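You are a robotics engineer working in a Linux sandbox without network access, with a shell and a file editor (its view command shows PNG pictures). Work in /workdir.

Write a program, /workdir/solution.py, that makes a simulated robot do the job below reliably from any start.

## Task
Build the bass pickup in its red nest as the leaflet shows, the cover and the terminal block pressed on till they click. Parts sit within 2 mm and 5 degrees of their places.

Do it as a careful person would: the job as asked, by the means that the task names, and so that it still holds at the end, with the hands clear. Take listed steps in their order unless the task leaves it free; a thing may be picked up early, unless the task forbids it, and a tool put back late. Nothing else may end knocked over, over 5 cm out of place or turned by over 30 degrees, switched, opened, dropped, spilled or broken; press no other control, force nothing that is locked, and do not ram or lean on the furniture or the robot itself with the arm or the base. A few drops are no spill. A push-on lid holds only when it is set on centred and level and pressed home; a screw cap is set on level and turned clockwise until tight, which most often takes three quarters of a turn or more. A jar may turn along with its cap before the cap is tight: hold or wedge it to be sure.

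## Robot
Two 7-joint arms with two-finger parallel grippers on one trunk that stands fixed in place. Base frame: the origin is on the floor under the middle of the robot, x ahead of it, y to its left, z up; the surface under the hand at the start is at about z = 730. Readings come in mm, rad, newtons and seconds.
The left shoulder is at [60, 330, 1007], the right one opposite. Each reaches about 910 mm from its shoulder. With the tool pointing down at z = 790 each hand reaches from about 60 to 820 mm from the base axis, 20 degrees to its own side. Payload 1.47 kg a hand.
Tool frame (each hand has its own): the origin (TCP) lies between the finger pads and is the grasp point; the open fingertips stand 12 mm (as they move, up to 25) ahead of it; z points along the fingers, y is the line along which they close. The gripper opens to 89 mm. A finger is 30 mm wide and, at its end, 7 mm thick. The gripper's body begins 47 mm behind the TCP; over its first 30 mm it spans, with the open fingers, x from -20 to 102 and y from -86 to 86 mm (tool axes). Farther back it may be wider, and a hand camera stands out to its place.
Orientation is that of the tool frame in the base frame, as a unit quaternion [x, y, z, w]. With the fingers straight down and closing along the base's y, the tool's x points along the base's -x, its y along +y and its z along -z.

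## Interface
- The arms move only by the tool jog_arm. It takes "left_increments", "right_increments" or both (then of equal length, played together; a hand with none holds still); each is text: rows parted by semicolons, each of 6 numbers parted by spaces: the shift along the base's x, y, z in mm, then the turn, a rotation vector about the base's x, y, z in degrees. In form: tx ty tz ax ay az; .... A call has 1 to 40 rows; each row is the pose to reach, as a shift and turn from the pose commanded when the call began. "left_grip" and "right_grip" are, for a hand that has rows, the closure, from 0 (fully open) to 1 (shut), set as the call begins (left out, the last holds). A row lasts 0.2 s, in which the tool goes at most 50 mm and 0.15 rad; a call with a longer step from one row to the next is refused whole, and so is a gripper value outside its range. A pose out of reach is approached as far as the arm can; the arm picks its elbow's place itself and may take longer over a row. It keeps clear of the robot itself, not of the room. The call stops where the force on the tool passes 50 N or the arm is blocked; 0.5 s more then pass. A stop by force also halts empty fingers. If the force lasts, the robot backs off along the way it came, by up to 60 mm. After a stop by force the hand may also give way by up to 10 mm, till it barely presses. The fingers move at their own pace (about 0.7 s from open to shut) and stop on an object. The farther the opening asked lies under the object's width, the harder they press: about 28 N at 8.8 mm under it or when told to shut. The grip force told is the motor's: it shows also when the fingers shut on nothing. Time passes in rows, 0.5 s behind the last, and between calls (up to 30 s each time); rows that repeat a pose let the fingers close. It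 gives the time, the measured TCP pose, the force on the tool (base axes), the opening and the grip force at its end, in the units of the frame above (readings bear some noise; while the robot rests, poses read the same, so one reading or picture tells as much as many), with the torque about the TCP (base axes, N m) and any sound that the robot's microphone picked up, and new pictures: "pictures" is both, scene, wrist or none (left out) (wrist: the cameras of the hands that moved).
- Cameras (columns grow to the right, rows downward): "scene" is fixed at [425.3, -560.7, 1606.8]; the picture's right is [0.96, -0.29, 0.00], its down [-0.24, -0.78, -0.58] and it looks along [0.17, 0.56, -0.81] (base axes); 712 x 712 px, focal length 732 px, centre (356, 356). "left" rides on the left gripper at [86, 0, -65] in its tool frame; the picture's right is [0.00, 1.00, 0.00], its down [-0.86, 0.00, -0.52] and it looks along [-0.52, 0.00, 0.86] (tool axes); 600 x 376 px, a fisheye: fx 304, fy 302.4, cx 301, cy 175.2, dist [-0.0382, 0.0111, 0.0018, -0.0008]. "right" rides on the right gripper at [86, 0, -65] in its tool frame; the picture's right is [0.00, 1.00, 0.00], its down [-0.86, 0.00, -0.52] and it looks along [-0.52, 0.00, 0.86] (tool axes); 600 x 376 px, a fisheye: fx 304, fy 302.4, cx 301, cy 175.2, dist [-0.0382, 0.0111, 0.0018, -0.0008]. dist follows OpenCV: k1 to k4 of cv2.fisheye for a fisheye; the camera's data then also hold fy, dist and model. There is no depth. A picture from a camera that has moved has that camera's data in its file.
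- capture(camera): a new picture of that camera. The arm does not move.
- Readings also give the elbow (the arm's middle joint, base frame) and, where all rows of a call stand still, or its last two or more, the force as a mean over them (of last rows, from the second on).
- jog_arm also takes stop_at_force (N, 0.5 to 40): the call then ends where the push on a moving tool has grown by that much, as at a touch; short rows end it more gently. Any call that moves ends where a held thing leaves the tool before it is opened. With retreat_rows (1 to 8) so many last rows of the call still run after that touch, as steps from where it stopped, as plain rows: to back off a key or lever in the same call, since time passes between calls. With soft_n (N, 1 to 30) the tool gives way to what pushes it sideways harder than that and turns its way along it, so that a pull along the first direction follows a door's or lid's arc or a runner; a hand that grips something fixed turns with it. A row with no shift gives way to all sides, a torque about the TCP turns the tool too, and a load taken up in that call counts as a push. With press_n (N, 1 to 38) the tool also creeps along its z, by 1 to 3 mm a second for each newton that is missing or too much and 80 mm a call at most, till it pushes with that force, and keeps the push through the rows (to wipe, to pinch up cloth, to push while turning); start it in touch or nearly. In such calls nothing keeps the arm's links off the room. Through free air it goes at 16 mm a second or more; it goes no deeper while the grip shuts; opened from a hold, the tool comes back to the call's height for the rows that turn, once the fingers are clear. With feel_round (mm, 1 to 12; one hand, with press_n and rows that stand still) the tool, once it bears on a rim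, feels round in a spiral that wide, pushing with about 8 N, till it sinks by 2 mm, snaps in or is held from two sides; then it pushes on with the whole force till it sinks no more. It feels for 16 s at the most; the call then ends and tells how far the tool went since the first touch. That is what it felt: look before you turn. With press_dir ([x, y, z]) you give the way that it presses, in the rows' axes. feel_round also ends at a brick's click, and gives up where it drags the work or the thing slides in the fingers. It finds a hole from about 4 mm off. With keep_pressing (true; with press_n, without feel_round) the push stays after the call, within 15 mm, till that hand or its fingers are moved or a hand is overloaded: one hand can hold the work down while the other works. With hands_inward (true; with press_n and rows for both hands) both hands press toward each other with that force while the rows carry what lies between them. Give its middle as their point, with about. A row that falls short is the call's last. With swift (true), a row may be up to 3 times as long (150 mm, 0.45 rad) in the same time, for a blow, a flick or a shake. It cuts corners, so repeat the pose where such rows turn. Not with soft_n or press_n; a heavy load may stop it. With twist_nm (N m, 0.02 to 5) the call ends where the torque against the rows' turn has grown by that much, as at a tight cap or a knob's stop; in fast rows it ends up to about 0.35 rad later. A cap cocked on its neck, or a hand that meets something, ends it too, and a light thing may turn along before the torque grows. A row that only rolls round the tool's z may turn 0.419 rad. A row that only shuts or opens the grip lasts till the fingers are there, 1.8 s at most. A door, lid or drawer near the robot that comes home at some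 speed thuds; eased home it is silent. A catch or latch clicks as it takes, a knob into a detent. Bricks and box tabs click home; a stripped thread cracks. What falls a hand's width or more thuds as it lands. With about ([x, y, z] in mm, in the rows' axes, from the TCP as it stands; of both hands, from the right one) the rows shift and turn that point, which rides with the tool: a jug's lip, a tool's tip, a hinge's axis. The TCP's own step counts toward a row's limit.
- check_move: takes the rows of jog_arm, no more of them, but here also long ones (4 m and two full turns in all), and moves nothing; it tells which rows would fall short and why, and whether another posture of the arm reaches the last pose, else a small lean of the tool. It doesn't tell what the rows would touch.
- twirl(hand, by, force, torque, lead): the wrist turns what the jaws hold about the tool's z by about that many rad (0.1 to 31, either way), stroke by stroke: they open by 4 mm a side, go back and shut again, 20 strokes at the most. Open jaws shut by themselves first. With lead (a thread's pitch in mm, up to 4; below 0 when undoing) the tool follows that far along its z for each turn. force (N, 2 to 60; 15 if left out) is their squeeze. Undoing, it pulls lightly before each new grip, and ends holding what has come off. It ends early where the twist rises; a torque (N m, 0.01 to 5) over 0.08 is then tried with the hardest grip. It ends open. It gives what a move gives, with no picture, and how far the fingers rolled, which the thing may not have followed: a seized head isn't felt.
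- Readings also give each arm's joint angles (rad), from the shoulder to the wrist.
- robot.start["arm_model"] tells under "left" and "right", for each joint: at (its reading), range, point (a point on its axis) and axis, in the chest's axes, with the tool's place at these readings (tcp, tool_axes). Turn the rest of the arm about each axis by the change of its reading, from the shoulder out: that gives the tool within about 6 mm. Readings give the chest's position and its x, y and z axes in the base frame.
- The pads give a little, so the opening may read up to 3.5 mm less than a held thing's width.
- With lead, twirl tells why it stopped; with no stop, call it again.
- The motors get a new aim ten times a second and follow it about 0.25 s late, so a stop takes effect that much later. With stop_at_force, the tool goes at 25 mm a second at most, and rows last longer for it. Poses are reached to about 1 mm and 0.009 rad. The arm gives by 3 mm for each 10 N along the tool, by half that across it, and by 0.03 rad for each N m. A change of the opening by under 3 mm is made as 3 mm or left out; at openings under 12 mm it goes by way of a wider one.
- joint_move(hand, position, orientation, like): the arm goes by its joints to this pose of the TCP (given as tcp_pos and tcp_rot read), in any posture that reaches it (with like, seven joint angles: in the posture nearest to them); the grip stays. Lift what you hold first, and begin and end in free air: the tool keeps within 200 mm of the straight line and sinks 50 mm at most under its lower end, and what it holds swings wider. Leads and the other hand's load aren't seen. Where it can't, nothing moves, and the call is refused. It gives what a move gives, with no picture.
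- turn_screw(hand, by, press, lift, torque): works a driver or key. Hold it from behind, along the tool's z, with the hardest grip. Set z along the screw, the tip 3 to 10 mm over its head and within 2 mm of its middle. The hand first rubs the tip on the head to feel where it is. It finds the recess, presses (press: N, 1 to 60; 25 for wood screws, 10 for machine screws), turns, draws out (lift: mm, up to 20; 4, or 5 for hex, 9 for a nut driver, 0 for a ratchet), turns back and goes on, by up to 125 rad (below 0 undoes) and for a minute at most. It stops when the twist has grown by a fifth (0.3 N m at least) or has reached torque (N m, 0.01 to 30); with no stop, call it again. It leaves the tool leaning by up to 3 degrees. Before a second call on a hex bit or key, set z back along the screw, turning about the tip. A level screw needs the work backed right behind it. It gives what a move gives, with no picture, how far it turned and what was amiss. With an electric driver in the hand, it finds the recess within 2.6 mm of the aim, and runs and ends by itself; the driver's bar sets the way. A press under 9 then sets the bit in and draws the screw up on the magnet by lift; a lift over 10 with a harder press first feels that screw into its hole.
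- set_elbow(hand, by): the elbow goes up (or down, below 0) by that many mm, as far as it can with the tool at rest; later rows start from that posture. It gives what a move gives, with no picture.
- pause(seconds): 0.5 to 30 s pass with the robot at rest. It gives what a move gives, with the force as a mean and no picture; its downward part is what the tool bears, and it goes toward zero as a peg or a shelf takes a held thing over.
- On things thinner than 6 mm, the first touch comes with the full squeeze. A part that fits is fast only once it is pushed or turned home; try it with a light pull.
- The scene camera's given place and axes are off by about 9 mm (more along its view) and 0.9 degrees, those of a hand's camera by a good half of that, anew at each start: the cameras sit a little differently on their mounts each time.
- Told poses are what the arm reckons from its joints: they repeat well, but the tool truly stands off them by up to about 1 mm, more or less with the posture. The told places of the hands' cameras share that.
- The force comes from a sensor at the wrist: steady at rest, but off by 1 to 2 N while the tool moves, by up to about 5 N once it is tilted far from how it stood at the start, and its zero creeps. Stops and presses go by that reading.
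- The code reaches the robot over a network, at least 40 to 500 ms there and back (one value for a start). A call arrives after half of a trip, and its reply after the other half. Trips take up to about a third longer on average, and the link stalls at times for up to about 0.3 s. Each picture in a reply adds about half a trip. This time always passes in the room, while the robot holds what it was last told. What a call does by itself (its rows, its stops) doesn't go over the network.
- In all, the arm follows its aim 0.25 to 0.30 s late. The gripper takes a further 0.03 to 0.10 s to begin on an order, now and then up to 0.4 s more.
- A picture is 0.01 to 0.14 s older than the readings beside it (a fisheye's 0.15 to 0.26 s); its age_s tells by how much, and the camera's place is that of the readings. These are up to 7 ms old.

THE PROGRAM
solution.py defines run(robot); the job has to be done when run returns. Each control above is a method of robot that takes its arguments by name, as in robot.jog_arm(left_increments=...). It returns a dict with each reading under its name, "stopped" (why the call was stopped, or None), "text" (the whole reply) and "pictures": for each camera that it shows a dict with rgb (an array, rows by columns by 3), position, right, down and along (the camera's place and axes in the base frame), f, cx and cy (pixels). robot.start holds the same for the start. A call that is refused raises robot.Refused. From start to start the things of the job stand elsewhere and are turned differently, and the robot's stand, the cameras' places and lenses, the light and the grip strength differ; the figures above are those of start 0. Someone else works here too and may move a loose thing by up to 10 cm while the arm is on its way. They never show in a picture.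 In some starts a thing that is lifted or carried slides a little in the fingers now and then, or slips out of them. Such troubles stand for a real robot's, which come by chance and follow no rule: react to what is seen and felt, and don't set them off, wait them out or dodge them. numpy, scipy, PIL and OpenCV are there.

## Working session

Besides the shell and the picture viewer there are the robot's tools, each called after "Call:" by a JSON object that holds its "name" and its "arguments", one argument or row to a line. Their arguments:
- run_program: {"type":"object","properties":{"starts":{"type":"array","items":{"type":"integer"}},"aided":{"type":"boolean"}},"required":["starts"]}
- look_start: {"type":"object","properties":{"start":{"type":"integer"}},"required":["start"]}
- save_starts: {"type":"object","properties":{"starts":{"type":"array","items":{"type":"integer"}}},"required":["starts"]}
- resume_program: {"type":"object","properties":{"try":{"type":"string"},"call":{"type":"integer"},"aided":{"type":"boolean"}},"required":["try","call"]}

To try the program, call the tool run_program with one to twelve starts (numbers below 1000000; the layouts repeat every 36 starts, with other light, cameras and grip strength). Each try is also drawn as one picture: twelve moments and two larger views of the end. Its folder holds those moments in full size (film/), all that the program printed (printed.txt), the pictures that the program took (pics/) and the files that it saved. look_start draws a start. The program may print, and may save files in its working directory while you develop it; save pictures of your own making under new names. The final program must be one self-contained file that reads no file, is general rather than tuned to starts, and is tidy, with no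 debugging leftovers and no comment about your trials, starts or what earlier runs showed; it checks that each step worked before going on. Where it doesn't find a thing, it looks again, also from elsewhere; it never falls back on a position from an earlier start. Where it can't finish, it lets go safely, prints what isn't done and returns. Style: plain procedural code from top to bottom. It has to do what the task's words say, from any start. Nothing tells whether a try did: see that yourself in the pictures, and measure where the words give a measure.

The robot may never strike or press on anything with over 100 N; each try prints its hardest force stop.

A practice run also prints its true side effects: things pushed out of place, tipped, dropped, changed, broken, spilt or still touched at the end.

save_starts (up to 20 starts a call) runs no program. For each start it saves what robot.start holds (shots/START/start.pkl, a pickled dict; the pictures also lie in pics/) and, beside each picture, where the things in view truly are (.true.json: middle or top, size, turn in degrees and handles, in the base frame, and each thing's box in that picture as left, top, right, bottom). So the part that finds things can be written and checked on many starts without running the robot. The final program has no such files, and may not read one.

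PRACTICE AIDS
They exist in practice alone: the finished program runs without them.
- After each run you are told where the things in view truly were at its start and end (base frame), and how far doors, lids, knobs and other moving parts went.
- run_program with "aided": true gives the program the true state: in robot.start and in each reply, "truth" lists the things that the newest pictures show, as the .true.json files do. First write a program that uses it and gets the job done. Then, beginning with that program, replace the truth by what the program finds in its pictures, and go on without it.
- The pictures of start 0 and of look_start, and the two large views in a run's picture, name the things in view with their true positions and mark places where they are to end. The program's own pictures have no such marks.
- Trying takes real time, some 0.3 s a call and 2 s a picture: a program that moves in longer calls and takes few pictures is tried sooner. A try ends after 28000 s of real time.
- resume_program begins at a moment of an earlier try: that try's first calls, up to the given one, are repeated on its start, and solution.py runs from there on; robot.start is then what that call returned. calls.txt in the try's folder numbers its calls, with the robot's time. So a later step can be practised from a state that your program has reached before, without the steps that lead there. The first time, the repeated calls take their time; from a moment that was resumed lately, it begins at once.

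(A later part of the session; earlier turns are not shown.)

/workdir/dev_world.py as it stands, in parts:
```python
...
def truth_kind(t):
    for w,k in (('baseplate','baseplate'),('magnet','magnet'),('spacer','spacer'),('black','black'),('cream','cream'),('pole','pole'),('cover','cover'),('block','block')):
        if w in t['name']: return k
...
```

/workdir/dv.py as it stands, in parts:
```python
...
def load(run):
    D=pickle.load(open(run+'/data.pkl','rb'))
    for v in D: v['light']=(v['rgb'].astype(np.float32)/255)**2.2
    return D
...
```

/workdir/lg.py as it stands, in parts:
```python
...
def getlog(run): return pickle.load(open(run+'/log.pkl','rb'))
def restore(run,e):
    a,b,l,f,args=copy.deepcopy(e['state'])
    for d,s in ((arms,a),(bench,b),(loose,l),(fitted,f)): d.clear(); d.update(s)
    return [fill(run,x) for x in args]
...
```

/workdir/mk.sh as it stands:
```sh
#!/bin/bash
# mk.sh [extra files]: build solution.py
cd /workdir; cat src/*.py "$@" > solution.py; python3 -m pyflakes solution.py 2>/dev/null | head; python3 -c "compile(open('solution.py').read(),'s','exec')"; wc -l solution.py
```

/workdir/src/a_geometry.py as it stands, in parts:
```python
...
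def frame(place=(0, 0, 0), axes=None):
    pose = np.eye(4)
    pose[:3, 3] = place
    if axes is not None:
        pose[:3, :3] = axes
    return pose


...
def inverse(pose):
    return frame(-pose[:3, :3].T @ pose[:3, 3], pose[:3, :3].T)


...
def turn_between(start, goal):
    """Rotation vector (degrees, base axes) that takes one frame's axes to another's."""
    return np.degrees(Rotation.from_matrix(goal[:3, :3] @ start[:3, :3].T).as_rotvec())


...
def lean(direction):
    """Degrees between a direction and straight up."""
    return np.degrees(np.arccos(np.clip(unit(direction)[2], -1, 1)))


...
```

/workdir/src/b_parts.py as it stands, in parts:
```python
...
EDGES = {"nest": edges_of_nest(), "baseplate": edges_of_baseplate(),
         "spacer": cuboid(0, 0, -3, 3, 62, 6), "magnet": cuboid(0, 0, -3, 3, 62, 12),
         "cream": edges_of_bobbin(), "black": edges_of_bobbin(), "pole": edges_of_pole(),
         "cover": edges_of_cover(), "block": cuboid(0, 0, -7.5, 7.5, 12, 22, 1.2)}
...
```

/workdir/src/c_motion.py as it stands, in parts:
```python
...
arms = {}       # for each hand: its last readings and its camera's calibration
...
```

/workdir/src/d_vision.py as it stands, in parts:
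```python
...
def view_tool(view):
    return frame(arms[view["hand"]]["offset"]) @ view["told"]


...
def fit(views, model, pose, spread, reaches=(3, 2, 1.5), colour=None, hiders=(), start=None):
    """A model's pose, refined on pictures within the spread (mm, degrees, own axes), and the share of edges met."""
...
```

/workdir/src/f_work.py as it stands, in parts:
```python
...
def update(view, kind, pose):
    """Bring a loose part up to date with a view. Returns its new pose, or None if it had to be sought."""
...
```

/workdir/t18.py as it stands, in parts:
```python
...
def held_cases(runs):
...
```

```bash
cd /workdir && sed -n 286,294p src/d_vision.py; cat lg.py t18.py summ.py; ls runs | tail -40 | tr '\n' ' '; nproc
```

```text
def on_mat(points, margin=0.0):
    centre, half = bench["floors"][1]
    return (np.abs(carry(inverse(centre), points))[..., :2] < half[:2] - margin).all(-1)


def floor_under(points):
    return bench["nest"][2, 3] - NEST_HEIGHT - MAT_HEIGHT * ~on_mat(points)


# replay helpers for logged runs
exec(open('/workdir/dv.py').read())
import json,copy
_idx={}
def pic_file(run,v):
    if run not in _idx:
        _idx[run]=[(f[:-5]+'.png',json.load(open(f))) for f in sorted(glob.glob(run+'/pics/*.json')) if 'true' not in f and 'scene' not in f]
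    p=(v['told']@MOUNT)[:3,3]
    c=[(np.linalg.norm(np.array(j['position'])-p),f) for f,j in _idx[run] if v['hand'] in f]
    return min(c)[1]
def fill(run,v):
    if isinstance(v,dict) and 'told' in v and 'fx' in v:
        v=dict(v); v['rgb']=cv2.imread(pic_file(run,v))[...,::-1].copy(); v['light']=(v['rgb'].astype(np.float32)/255)**2.2
        return v
    if isinstance(v,list) and v and isinstance(v[0],dict): return [fill(run,x) for x in v]
    return v
def getlog(run): return pickle.load(open(run+'/log.pkl','rb'))
def restore(run,e):
    a,b,l,f,args=copy.deepcopy(e['state'])
    for d,s in ((arms,a),(bench,b),(loose,l),(fitted,f)): d.clear(); d.update(s)
    return [fill(run,x) for x in args]
def rundir(n,s): return '/workdir/runs/%03d_start%d'%(n,s)
def show(ims,cols,name='a'): mont(ims,'/workdir/v/%s.png'%name,cols)
def overlay(v,point,mm,items,size=400,gam=0.7):
    """items: (model, pose, hiders, colour)"""
    C=camera(v); back=inverse(C); p=carry(back,point); uv=to_pixels(v,p); s=size/(2*mm*304/np.linalg.norm(p))
    im=crop(v,point,mm,size,gam,C)
    for model,pose,hid,col in items:
        P=back@pose
        m=model if hid is None else visible_edges(v,model,P,moved(back@view_tool(v),finger_shadows(v['width']))+moved(back,hid))
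        if not len(m): continue
        for q in (uv-to_pixels(v,edge_places(m,P)[0]))*s+size/2:
            if np.abs(q).max()<3000: cv2.circle(im,(int(q[0]*8),int(q[1]*8)),9,col,-1,cv2.LINE_AA,3)
    return im
# in-hand sightings against the truth
exec(open('/workdir/lg.py').read())
import sys
def held_cases(runs):
    for run in runs:
        L=getlog(run); rows=[]; first=False
        for i,e in enumerate(L):
            if e['fn']=='take': first=True; tk=e['result']
            if e['fn']!='sight_held': continue
            a,b,l,f,(v,k,held)=e['state'][0],e['state'][1],e['state'][2],e['state'][3],e['state'][4][:3]; arms.update(a); W=view_tool(v); P=W@e['result'][0]
            c=[t for t in v['truth'] or [] if truth_kind(t)==k]
            if not c: continue
            off=np.array([0,0,{'baseplate':7.5,'block':.5}.get(k,0)])
            t=min(c,key=lambda t:np.linalg.norm(np.array(t['centre'])-P[:3,3])); true=np.array(t['centre'])-P[:3,:3]@off
            rows.append(dict(run=run,i=i,e=e,k=k,hand=v['hand'],W=W,true=true,est=P[:3,3],prior=(W@tk)[:3,3],first=first,t=t,id=v['id'],tk=tk,P=P)); first=False
        for h in HANDS:
            R=[r for r in rows if r['hand']==h]
            if R:
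                m=np.median([r['est']-r['true'] for r in R],0)
                for r in R: r['true']=r['true']+m
        yield from rows
if __name__=='__main__':
    R=list(held_cases(sorted(glob.glob('/workdir/runs/01[36]_*'))))
    for k in SIZE:
        Q=[r for r in R if r['k']==k]
        for tag,key in (('est','est'),('prior','prior')):
            E=np.array([r['W'][:3,:3].T@(r[key]-r['true']) for r in Q])
            print('%9s %5s n%d mean'%(k,tag,len(Q)),E.mean(0),'sd',E.std(0),'max',np.abs(E).max(0))
    for r in R:
        pe=r['W'][:3,:3].T@(r['prior']-r['true']); ee=r['W'][:3,:3].T@(r['est']-r['true'])
        if max(np.abs(pe).max(),np.abs(ee).max())>2.2 and (r['first'] or np.abs(ee).max()>2.2) and 'start151' not in r['run']: print(r['run'][-12:],r['k'],r['id'],'prior',pe,'est',ee,'tilt true',r['t']['tilt'],'est %.0f'%lean(r['P'][:3,2]))
# one line per part from the logs
import sys,re,glob
for d in sys.argv[1:]:
    print('==',d); line=''
    for l in open(d+'/log.txt'):
        t=l[:7].strip(); b=l[7:].strip(); b=b.split(' ',1)[1].strip() if ' ' in b else b
        f=lambda s:[float(x) for x in re.findall(r'-?\d+\.?\d*',s)]
        br=re.findall(r'\[([^\]]*)\]',b)
        if b.startswith('take'):
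            w=b.split(); line+=' T(%s t%s c%s%s%s)'%(w[2][0],w[4],w[6],'' if w[12]=='True' else ' stage',' FAIL' if 'FAILED' in b else '')
        elif b.startswith('examine'): line+=' xNONE' if 'NONE' in b else ' x' if max(map(abs,f(br[1])))<4 else ' xMOVED'
        elif b.startswith('sight_held'): v=f(br[0]); line+=' h%s'%b.split()[-1][1:]+('(%.1f,%.1f,%.1f)'%(v[0],v[2],v[4]) if max(abs(v[0]),abs(v[2]),abs(v[4]))>1.5 else '')
        elif b.startswith('lower'): line+=' v%s%.1f'%('T' if 'touch' in b else '',f(br[0])[2])
        elif b.startswith('!'):
            if 'first touch' in b: line+=' feel[%s]%s'%(br[0].replace(' ',''),'' if 'sank' in b else '?'+b[1:30].split('{')[0].strip())
            elif 'heard' not in b: line+=' !'+b[1:60].split(' F ')[0].strip()+'!'
            if 'heard' in b: line+=' HEARD-'+re.search(r"heard': '([^']*)",b).group(1)
        elif b.startswith('feel_in'): v=f(br[0]); line+=' %s(%.1f,%.1f,%.1f/%s)'%('in' if 'True' in b else 'NOTIN',*v,b.split()[-1])
        elif b.startswith('sight_fitted'): v=f(br[0]); line+=' fit(%.1f,%.1f,%.1f;%.1f,%.1f)%s'%(*v[:5],b.split()[-1][1:])
        elif b.startswith('install'): print(t.split('.')[0],b[8:-11].replace(' True','').replace(' bobbin',''),':',line); line=''
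        elif b.startswith('plan'): line+=' noplan' if not line.endswith('noplan') else ''
        elif b.split()[:1] and b.split()[0] in('search_near','set_down','press_home','insert','check','map_parts','note','put'): line+=' '+(b[:40] if b[0]!='m' else 'MAP')
        elif 'Error' in l or b.startswith('cpu'): print(l.strip()[:200])
009_start65 009_start70 009_start80 009_start87 009_start98 010_start110 010_start122 011_start122 012_start122 013_start144 013_start145 013_start146 013_start147 013_start148 013_start149 013_start150 013_start151 014_start148 015_start152 015_start153 015_start154 015_start155 015_start156 015_start157 015_start158 015_start159 015_start160 015_start161 015_start162 015_start163 016_start152 016_start153 016_start154 016_start155 016_start156 016_start157 016_start159 016_start160 016_start161 016_start162 2
```

```bash
cd /workdir && cat dv.py | head -40 && ./mk.sh dbg.py && cat t20.py && python3 t18.py
```

```text
exec(open('/workdir/lib.py').read())
import pickle,glob,time
from mont import mont
RUNS=sorted(glob.glob('/workdir/runs/00[89]_*'))
def load(run):
    D=pickle.load(open(run+'/data.pkl','rb'))
    for v in D: v['light']=(v['rgb'].astype(np.float32)/255)**2.2
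    return D
def crop(v,point,mm,size=200,gam=0.8,cam=None):
    C=v['told']@MOUNT if cam is None else cam; p=carry(inverse(C),point); uv=to_pixels(v,p); s=size/(2*mm*304/np.linalg.norm(p))
    M=np.array([[-1/s,0,uv[0]+size/2/s],[0,-1/s,uv[1]+size/2/s]])
    im=cv2.warpAffine(v['rgb'],M,(size,size),flags=cv2.INTER_CUBIC|cv2.WARP_INVERSE_MAP)
    return ((im/255)**gam*255).astype(np.uint8)[...,::-1].copy()
def setup(D,verbose=True):
    for h in HANDS: arms[h]={'biases':[],'offset':np.zeros(3),'mount':MOUNT,'tint':mat_tint([v for v in D if v['hand']==h and v['tag']=='survey'])}
    N={}; S={}
    n0=rough_nest([v for v in D if v['tag']=='survey'])
    for h in HANDS:
        V=[v for v in D if v['hand']==h and v['tag'] in('survey','nest')]
        N[h],S[h]=calibrate(h,V,n0)
    bench.clear(); loose.clear(); fitted.clear()
    bench['nest']=N['right'].copy(); bench['nest'][:3,3]=(N['right'][:3,3]+N['left'][:3,3])/2
    for h in HANDS: arms[h]['offset']=bench['nest'][:3,3]-N[h][:3,3]
    V=[v for v in D if v['tag'] in('survey','nest')]
    map_bench(V)
    if verbose:
        m=lambda h:np.r_[(inverse(MOUNT)@arms[h]['mount'])[:3,3],turn_between(frame(),inverse(MOUNT)@arms[h]['mount'])]
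        print('nest',bench['nest'][:3,3],'%.2f %.2f'%(heading(N['right'][:3,0]),heading(N['left'][:3,0])),'off',arms['left']['offset'],'share %.2f %.2f'%(S['right'],S['left']),m('right'),m('left'))
    return V
def drawfit(view,model,pose,size=300,hiders=(),pad=10,gam=0.7):
    back=inverse(camera(view)); P=back@pose
    m=visible_edges(view,model,P,moved(back@view_tool(view),finger_shadows(view['width']))+moved(back,hiders))
    if not len(m): return np.zeros((size,size,3),np.uint8)
    uv=to_pixels(view,edge_places(m,P)[0]); lo=uv.min(0)-pad; hi=uv.max(0)+pad; sc=size/(hi-lo).max()
    M=np.array([[-1/sc,0,hi[0]],[0,-1/sc,hi[1]]])
    im=cv2.warpAffine(view['rgb'],M,tuple(((hi-lo)*sc).astype(int)),flags=cv2.INTER_CUBIC|cv2.WARP_INVERSE_MAP)
    im=((im/255)**gam*255).astype(np.uint8)[...,::-1].copy()
    for q in (hi-uv)*sc: cv2.circle(im,(int(q[0]*8),int(q[1]*8)),6,(0,255,255),-1,cv2.LINE_AA,3)
    return im

1708 solution.py
exec(open('/workdir/t18.py').read().split("if __name__")[0])
# examine against truth, and the true movement of the part in the hand (no vision)
for run in sorted(glob.glob('/workdir/runs/016_*'))+[rundir(13,149),rundir(13,150)]:
    L=getlog(run); out=[]; ex={}
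    for i,e in enumerate(L):
        if e['fn']=='examine' and e['result'] is not None:
            a,b,l,f,(v,k,g)=e['state']; c=[t for t in v['truth'] if truth_kind(t)==k]
            if not c: continue
            t=min(c,key=lambda t:np.linalg.norm(np.array(t['centre'])-e['result'][:3,3])); last=(k,np.array(t['centre'],float),e['result'],v['hand'],t)
        if e['fn']=='take' and e['result'] is not None: tk=e; first=True; src=last
        if e['fn']=='sight_held' and first:
            first=False
            a,b,l,f,(v,k,held)=e['state']; arms.update(a); W=view_tool(v); P=W@tk['result']
            c=[t for t in v['truth'] if truth_kind(t)==k]
            if not c or k=='baseplate': continue
            t=min(c,key=lambda t:np.linalg.norm(np.array(t['centre'])-P[:3,3]))
            d0=src[2][:3,3]-src[1]; d1=P[:3,3]-t['centre']; slide=W[:3,:3].T@(d0-d1)
            out.append('%s%s[%.0f,%.0f,%+.0f]'%(k[:2],v['hand'][0],slide[0],slide[2],t['tilt']-lean(P[:3,2])))
    print(run[-3:],' '.join(out).replace('-0,','0,').replace('-0]','0]').replace('+0','0').replace('[0,0,0]','.'))
baseplate   est n29 mean [-1.96 -0.03 -0.31] sd [6.71 0.31 0.55] max [26.61  0.61  1.95]
baseplate prior n29 mean [-1.9  -0.01 -0.15] sd [6.84 0.32 0.88] max [27.17  0.61  2.58]
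   spacer   est n146 mean [-0.37 -0.06  0.29] sd [0.83 0.36 0.97] max [3.7  1.04 5.27]
   spacer prior n146 mean [ 0.57 -0.04  0.14] sd [0.79 0.36 0.67] max [2.46 1.12 3.33]
   magnet   est n23 mean [-1.08 -0.04  0.74] sd [1.12 0.34 0.5 ] max [3.46 0.75 1.77]
   magnet prior n23 mean [-0.12 -0.    0.41] sd [0.32 0.34 0.46] max [0.71 0.7  1.53]
    cream   est n28 mean [ 0.31 -0.17 -0.17] sd [0.47 0.34 0.48] max [1.67 0.84 1.29]
    cream prior n28 mean [ 0.23 -0.15 -0.2 ] sd [0.98 0.41 0.62] max [2.88 1.04 2.41]
    black   est n21 mean [ 0.5   0.28 -0.34] sd [0.65 0.43 0.81] max [1.78 1.09 1.54]
    black prior n21 mean [ 0.71  0.25 -0.01] sd [0.9  0.33 1.24] max [2.83 0.91 2.09]
     pole   est n146 mean [-0.02 -0.1  -0.17] sd [0.7  0.37 0.64] max [4.16 1.28 3.28]
     pole prior n146 mean [ 0.54 -0.08 -0.21] sd [0.62 0.36 0.63] max [1.97 1.06 3.21]
    cover   est n15 mean [-0.39  0.04  0.52] sd [0.34 0.29 0.23] max [1.02 0.57 0.85]
    cover prior n15 mean [0.47 0.04 0.27] sd [0.41 0.3  1.28] max [1.19 0.56 3.16]
    block   est n84 mean [-0.3  -0.02  0.22] sd [1.   0.34 0.89] max [2.18 1.01 2.59]
    block prior n84 mean [ 0.6  -0.02  0.05] sd [0.68 0.34 0.48] max [2.08 1.01 1.57]
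016_start153 magnet 80 prior [-0.4   0.02 -0.16] est [-2.42  0.01  1.24] tilt true 0 est 0
016_start153 cream 93 prior [-2.88  1.04 -2.41] est [-0.06  0.39 -1.29] tilt true 1 est 1
016_start153 pole 135 prior [ 0.75 -0.29 -0.92] est [-4.16 -0.29  2.54] tilt true 1 est 12
016_start153 pole 136 prior [ 0.65 -0.49 -0.21] est [-3.6  -0.42  3.28] tilt true 7 est 0
016_start154 spacer 50 prior [ 0.09 -0.19  1.68] est [ 0.32 -0.27  4.96] tilt true 1 est 1
016_start154 spacer 51 prior [ 0.14 -0.34  1.5 ] est [-3.04 -0.47  5.02] tilt true 1 est 1
016_start154 spacer 52 prior [-0.37  0.4   1.64] est [-3.7   0.27  5.27] tilt true 1 est 1
016_start154 block 386 prior [ 1.76 -0.17  0.55] est [-1.33 -0.15  2.59] tilt true 3 est 0
016_start155 spacer 50 prior [-0.92 -0.31  3.33] est [-2.53 -0.38  3.23] tilt true 1 est 0
016_start155 spacer 51 prior [-0.88 -0.19  2.87] est [-2.74 -0.3   2.88] tilt true 1 est 1
016_start156 black 106 prior [ 2.83 -0.02 -1.5 ] est [ 1.78 -0.12 -1.39] tilt true 2 est 1
016_start157 magnet 89 prior [ 0.15 -0.23  0.2 ] est [-2.88 -0.27  0.7 ] tilt true 0 est 0
016_start157 magnet 90 prior [ 0.07 -0.63  0.31] est [-3.03 -0.68  0.89] tilt true 1 est 0
016_start159 spacer 50 prior [-0.5   0.2   1.98] est [-1.64  0.21  2.2 ] tilt true 2 est 1
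016_start159 pole 131 prior [ 1.97 -0.06 -2.76] est [3.62 0.09 0.89] tilt true 2 est 0
016_start159 pole 161 prior [ 1.25  0.03 -2.66] est [ 0.73  0.02 -2.88] tilt true 1 est 0
016_start159 pole 162 prior [ 1.59  0.13 -2.56] est [ 1.04  0.07 -2.77] tilt true 1 est 0
016_start159 block 256 prior [1.32 0.16 0.43] est [-1.84  0.15  2.59] tilt true 12 est 12
016_start160 spacer 37 prior [-0.76 -0.06 -0.09] est [-2.24 -0.04 -0.27] tilt true 4 est 5
016_start160 spacer 51 prior [-0.82 -0.7   1.28] est [-2.44 -0.67  1.4 ] tilt true 4 est 0
016_start160 spacer 66 prior [ 0.92 -0.18 -0.59] est [ 1.1  -0.08 -2.35] tilt true 7 est 5
016_start160 magnet 82 prior [-0.27 -0.53  0.15] est [-3.46 -0.54  0.49] tilt true 0 est 0
016_start160 magnet 83 prior [-0.24 -0.27  0.23] est [-3.46 -0.27  0.63] tilt true 0 est 0
016_start161 cover 237 prior [-0.18 -0.24 -2.71] est [-0.58 -0.27  0.44] tilt true 1 est 0
016_start161 block 256 prior [-2.08  0.04 -1.57] est [-2.18  0.08  2.33] tilt true 87 est 90
```

```bash
cd /workdir && cat > t22.py <<'EOF'
exec(open('/workdir/t18.py').read().split("if __name__")[0])
import os
if os.path.exists('/tmp/held.pkl'): R=pickle.load(open('/tmp/held.pkl','rb'))
else:
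    R=[r for r in held_cases(sorted(glob.glob('/workdir/runs/01[36]_*'))) if 'start151' not in r['run']]
    for r in R:
        v=restore(r['run'],r['e'])[0]; del v['light']; r['v']=v; r['arms']=copy.deepcopy(arms); del r['e']
    pickle.dump(R,open('/tmp/held.pkl','wb'))
def prep(r):
    arms.update(r['arms']); v=dict(r['v']); v['light']=(v['rgb'].astype(np.float32)/255)**2.2; return v
def ev(tag,fn,kinds):
    out={}
    for k in kinds:
        Q=[r for r in R if r['k']==k]; E=[];P=[];S=[]
        for r in Q:
            v=prep(r); pose,sh=fn(v,k,r['tk']); W=r['W']@pose
            E.append(r['W'][:3,:3].T@(W[:3,3]-r['true'])); P.append(turn_between(frame(),inverse(r['tk'])@pose)); S.append(sh)
        E=np.array(E);P=np.array(P); out[k]=(Q,E,P,S)
        print('%-14s %7s n%d mean'%(tag,k,len(Q)),E.mean(0)[[0,2]],'sd',E.std(0)[[0,2]],'max',np.abs(E).max(0)[[0,2]],'n>1.5 %d'%(np.abs(E[:,0])>1.5).sum(),'rot sd',P.std(0),'share %.2f min %.2f'%(np.median(S),np.min(S)))
    return out
if __name__=='__main__':
    K=['spacer','magnet','pole','block']
    ev('prior',lambda v,k,h:(h,1),K)
    for sx,sz,sp,re in ((2,.4,.5,(6,4,3,2,1.5,1.5)),(1,1,.5,(6,4,3,2,1.5,1.5)),(.5,.5,.3,(6,4,3,2,1.5,1.5)),(.5,.5,.3,(3,2,1.5,1.5)),(.2,.2,.3,(4,3,2,1.5,1.5))):
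        def f(v,k,h):
            p,s=fit([v],EDGES[k],view_tool(v)@h,[sx,.4,sz,.3,sp,0 if k=='pole' else 1],re); return inverse(view_tool(v))@p,s
        ev('%s %s %s %d'%(sx,sz,sp,re[0]),f,K)
EOF
time python3 t22.py
```

```text
prior           spacer n53 mean [-0.12  0.64] sd [0.69 0.8 ] max [1.45 3.33] n>1.5 0 rot sd [0. 0. 0.] share 1.00 min 1.00
prior           magnet n23 mean [-0.12  0.41] sd [0.32 0.46] max [0.71 1.53] n>1.5 0 rot sd [0. 0. 0.] share 1.00 min 1.00
prior             pole n146 mean [ 0.54 -0.21] sd [0.62 0.63] max [1.97 3.21] n>1.5 12 rot sd [0. 0. 0.] share 1.00 min 1.00
prior            block n84 mean [0.6  0.05] sd [0.68 0.48] max [2.08 1.57] n>1.5 8 rot sd [0. 0. 0.] share 1.00 min 1.00
2 0.4 0.5 6     spacer n53 mean [-0.49  0.61] sd [0.86 0.82] max [2.56 3.32] n>1.5 7 rot sd [0.   0.03 0.23] share 0.55 min 0.41
2 0.4 0.5 6     magnet n23 mean [-0.27  0.4 ] sd [0.35 0.49] max [1.15 1.57] n>1.5 0 rot sd [0.   0.02 0.1 ] share 0.56 min 0.43
2 0.4 0.5 6       pole n146 mean [ 0.01 -0.26] sd [0.42 0.65] max [1.12 3.48] n>1.5 0 rot sd [0.01 0.08 0.  ] share 0.56 min 0.30
2 0.4 0.5 6      block n84 mean [-0.27 -0.03] sd [0.79 0.69] max [1.79 4.48] n>1.5 4 rot sd [0.02 0.13 0.17] share 0.56 min 0.32
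1 1 0.5 6       spacer n53 mean [-0.37  0.55] sd [0.79 0.73] max [2.11 2.73] n>1.5 5 rot sd [0.   0.03 0.24] share 0.54 min 0.37
1 1 0.5 6       magnet n23 mean [-0.29  0.45] sd [0.32 0.52] max [1.08 1.72] n>1.5 0 rot sd [0.   0.02 0.1 ] share 0.56 min 0.44
1 1 0.5 6         pole n146 mean [ 0.23 -0.47] sd [0.45 0.69] max [1.34 3.81] n>1.5 0 rot sd [0.01 0.07 0.  ] share 0.56 min 0.29
1 1 0.5 6        block n84 mean [ 0.04 -0.27] sd [0.67 0.55] max [2.06 1.56] n>1.5 3 rot sd [0.02 0.13 0.16] share 0.56 min 0.19
0.5 0.5 0.3 6   spacer n53 mean [-0.25  0.57] sd [0.7  0.78] max [1.91 3.34] n>1.5 2 rot sd [0.   0.03 0.23] share 0.50 min 0.32
0.5 0.5 0.3 6   magnet n23 mean [-0.16  0.42] sd [0.29 0.48] max [0.75 1.59] n>1.5 0 rot sd [0.   0.02 0.1 ] share 0.55 min 0.42
0.5 0.5 0.3 6     pole n146 mean [ 0.31 -0.43] sd [0.51 0.65] max [1.79 3.34] n>1.5 3 rot sd [0.01 0.03 0.  ] share 0.53 min 0.28
0.5 0.5 0.3 6    block n84 mean [ 0.2 -0.3] sd [0.67 0.5 ] max [2.07 1.59] n>1.5 2 rot sd [0.02 0.04 0.18] share 0.54 min 0.19
0.5 0.5 0.3 3   spacer n53 mean [-0.23  0.59] sd [0.73 0.77] max [1.91 3.35] n>1.5 2 rot sd [0.   0.03 0.23] share 0.50 min 0.19
0.5 0.5 0.3 3   magnet n23 mean [-0.16  0.42] sd [0.29 0.48] max [0.75 1.59] n>1.5 0 rot sd [0.   0.02 0.1 ] share 0.56 min 0.42
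0.5 0.5 0.3 3     pole n146 mean [ 0.33 -0.41] sd [0.52 0.66] max [1.79 3.34] n>1.5 3 rot sd [0.01 0.03 0.  ] share 0.53 min 0.25
0.5 0.5 0.3 3    block n84 mean [ 0.24 -0.25] sd [0.69 0.5 ] max [2.07 1.59] n>1.5 3 rot sd [0.02 0.04 0.18] share 0.52 min 0.10
0.2 0.2 0.3 4   spacer n53 mean [-0.14  0.63] sd [0.68 0.8 ] max [1.48 3.33] n>1.5 0 rot sd [0.   0.03 0.22] share 0.39 min 0.09
0.2 0.2 0.3 4   magnet n23 mean [-0.12  0.42] sd [0.31 0.46] max [0.71 1.55] n>1.5 0 rot sd [0.   0.03 0.1 ] share 0.47 min 0.39
0.2 0.2 0.3 4     pole n146 mean [ 0.5  -0.25] sd [0.61 0.63] max [1.93 3.25] n>1.5 12 rot sd [0.01 0.02 0.  ] share 0.41 min 0.11
0.2 0.2 0.3 4    block n84 mean [ 0.51 -0.04] sd [0.68 0.49] max [2.09 1.58] n>1.5 6 rot sd [0.01 0.02 0.1 ] share 0.31 min 0.01
real	0m16.632s
user	0m15.691s
sys	0m0.714s
```

```bash
cd /workdir && cat > t23.py <<'EOF'
exec(open('/workdir/lg.py').read())
rows={}
for run in sorted(glob.glob('/workdir/runs/01[356]_*')):
    try: L=getlog(run)
    except Exception: continue
    seen=set()
    for e in L:
        if e['fn']=='examine' and e['result'] is not None:
            a,b,l,f,(v,k,g)=e['state']; c=[t for t in v['truth'] or [] if truth_kind(t)==k]
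            if not c or k in('pole',): continue
            t=min(c,key=lambda t:np.linalg.norm(np.array(t['centre'])-e['result'][:3,3])); P=e['result']
            key=(k,tuple(t['centre']))
            if key in seen: continue
            seen.add(key)
            mat=b['nest'][2,3]-22
            rows.setdefault(k,[]).append('%s:%d/%d %.1f/%.0f'%(run[-3:],t['centre'][2],t['tilt'],P[2,3]-mat+740,lean(P[:3,2])))
for k,r in rows.items(): print(k,' | '.join(r))
EOF
python3 t23.py
```

```text
baseplate 144:750/0 741.7/0 | 145:748/8 738.7/10 | 146:747/12 738.7/11 | 147:748/14 740.1/15 | 148:748/9 739.3/11 | 149:750/0 742.6/1 | 150:750/0 742.2/0 | 151:740/0 734.0/1 | 152:747/6 738.9/6 | 153:748/6 740.5/6 | 154:750/0 743.0/1 | 155:755/4 746.6/4 | 156:758/0 750.6/1 | 157:750/0 741.5/0 | 158:750/0 742.8/1 | 159:755/4 746.8/4 | 160:748/8 741.0/8 | 161:746/7 739.0/7 | 162:740/0 732.4/0 | 163:750/0 742.3/1 | 152:747/6 738.8/6 | 152:764/35 757.2/34 | 153:748/6 740.3/6 | 154:750/0 743.2/1 | 155:755/4 746.6/4 | 156:758/0 750.6/1 | 157:750/0 741.4/0 | 159:755/4 746.5/4 | 160:748/8 741.1/8 | 161:746/7 739.1/7 | 162:748/8 740.1/7
spacer 144:751/0 750.3/0 | 144:743/90 750.8/0 | 149:751/0 750.9/0 | 149:751/0 750.9/0 | 150:751/0 750.9/0 | 150:743/180 742.5/0 | 150:751/0 750.8/0 | 151:751/0 750.0/0 | 151:751/0 750.3/0 | 151:751/0 750.2/0 | 151:751/0 750.1/0 | 151:751/0 749.9/0 | 151:751/0 749.9/0 | 151:751/0 749.6/0 | 151:751/0 749.7/0 | 151:751/0 749.9/0 | 151:751/0 749.8/0 | 151:751/0 749.8/0 | 151:751/0 749.7/0 | 151:751/0 749.8/0 | 151:751/0 749.8/0 | 153:751/0 750.7/0 | 153:743/0 742.8/0 | 153:751/0 750.5/0 | 154:751/0 751.0/0 | 154:751/0 750.2/0 | 155:751/0 750.3/0 | 155:751/0 747.6/0 | 156:751/0 750.9/0 | 156:751/0 750.6/0 | 157:751/0 751.4/0 | 157:743/0 742.4/0 | 157:751/0 750.8/0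 | 159:751/0 750.7/0 | 159:751/0 749.7/0 | 160:751/0 750.9/0 | 160:743/0 742.3/0 | 160:751/0 751.5/0 | 161:751/0 750.8/0 | 161:750/13 748.3/12 | 161:751/0 750.5/0 | 162:751/0 750.3/0 | 162:751/0 750.4/0
magnet 149:751/0 750.3/0 | 150:751/0 750.8/0 | 153:751/0 750.1/0 | 154:751/0 750.9/0 | 155:751/0 750.1/0 | 156:751/0 750.1/0 | 157:751/0 749.9/0 | 159:751/0 750.0/0 | 160:751/0 750.5/0 | 161:751/0 750.7/0 | 162:751/0 750.0/0
cream 149:746/0 746.2/1 | 149:746/0 746.3/1 | 150:746/0 745.7/0 | 153:746/0 746.1/1 | 153:746/0 747.1/1 | 154:746/0 746.4/1 | 155:746/0 746.0/0 | 156:746/0 745.7/2 | 156:751/32 751.7/31 | 157:746/0 746.0/1 | 157:746/0 746.6/1 | 159:746/0 746.1/1 | 160:746/0 745.6/2 | 160:746/0 746.1/1 | 161:746/0 746.0/3 | 161:746/0 746.7/0 | 162:746/0 746.0/1 | 162:746/0 746.2/1
black 149:746/0 747.7/1 | 150:746/0 746.4/1 | 153:746/0 744.2/2 | 154:746/0 744.8/2 | 154:746/0 744.3/4 | 155:742/7 743.5/9 | 155:779/2 778.0/5 | 156:746/0 747.1/1 | 157:746/0 745.8/3 | 159:744/22 744.0/22 | 160:746/0 746.5/1 | 161:746/0 744.2/9 | 162:746/0 744.3/4
cover 149:747/8 746.4/9 | 150:747/8 746.0/9 | 153:750/0 749.7/0 | 154:750/0 748.4/1 | 156:750/0 749.6/1 | 157:749/10 749.0/10 | 159:750/0 749.3/1 | 160:747/8 746.1/8 | 161:750/0 749.0/1
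block 153:746/90 745.5/90 | 153:747/0 747.1/0 | 154:746/90 745.4/90 | 154:746/90 745.5/90 | 154:747/0 747.3/0 | 154:747/0 747.2/0 | 154:747/0 747.2/0 | 154:747/0 747.1/0 | 154:747/0 747.1/0 | 156:746/90 745.5/90 | 156:746/90 745.5/90 | 156:747/0 747.3/0 | 157:746/90 745.5/90 | 157:746/90 745.5/90 | 157:747/0 747.1/0 | 159:746/90 745.5/90 | 159:746/90 745.4/90 | 159:747/0 747.2/0 | 160:746/90 745.6/90 | 160:747/0 747.1/0 | 160:747/0 747.0/0 | 160:747/0 747.1/0 | 160:747/0 747.0/0 | 160:747/0 747.0/0 | 161:746/90 745.5/90 | 161:746/90 745.4/90 | 161:747/0 747.2/0
```

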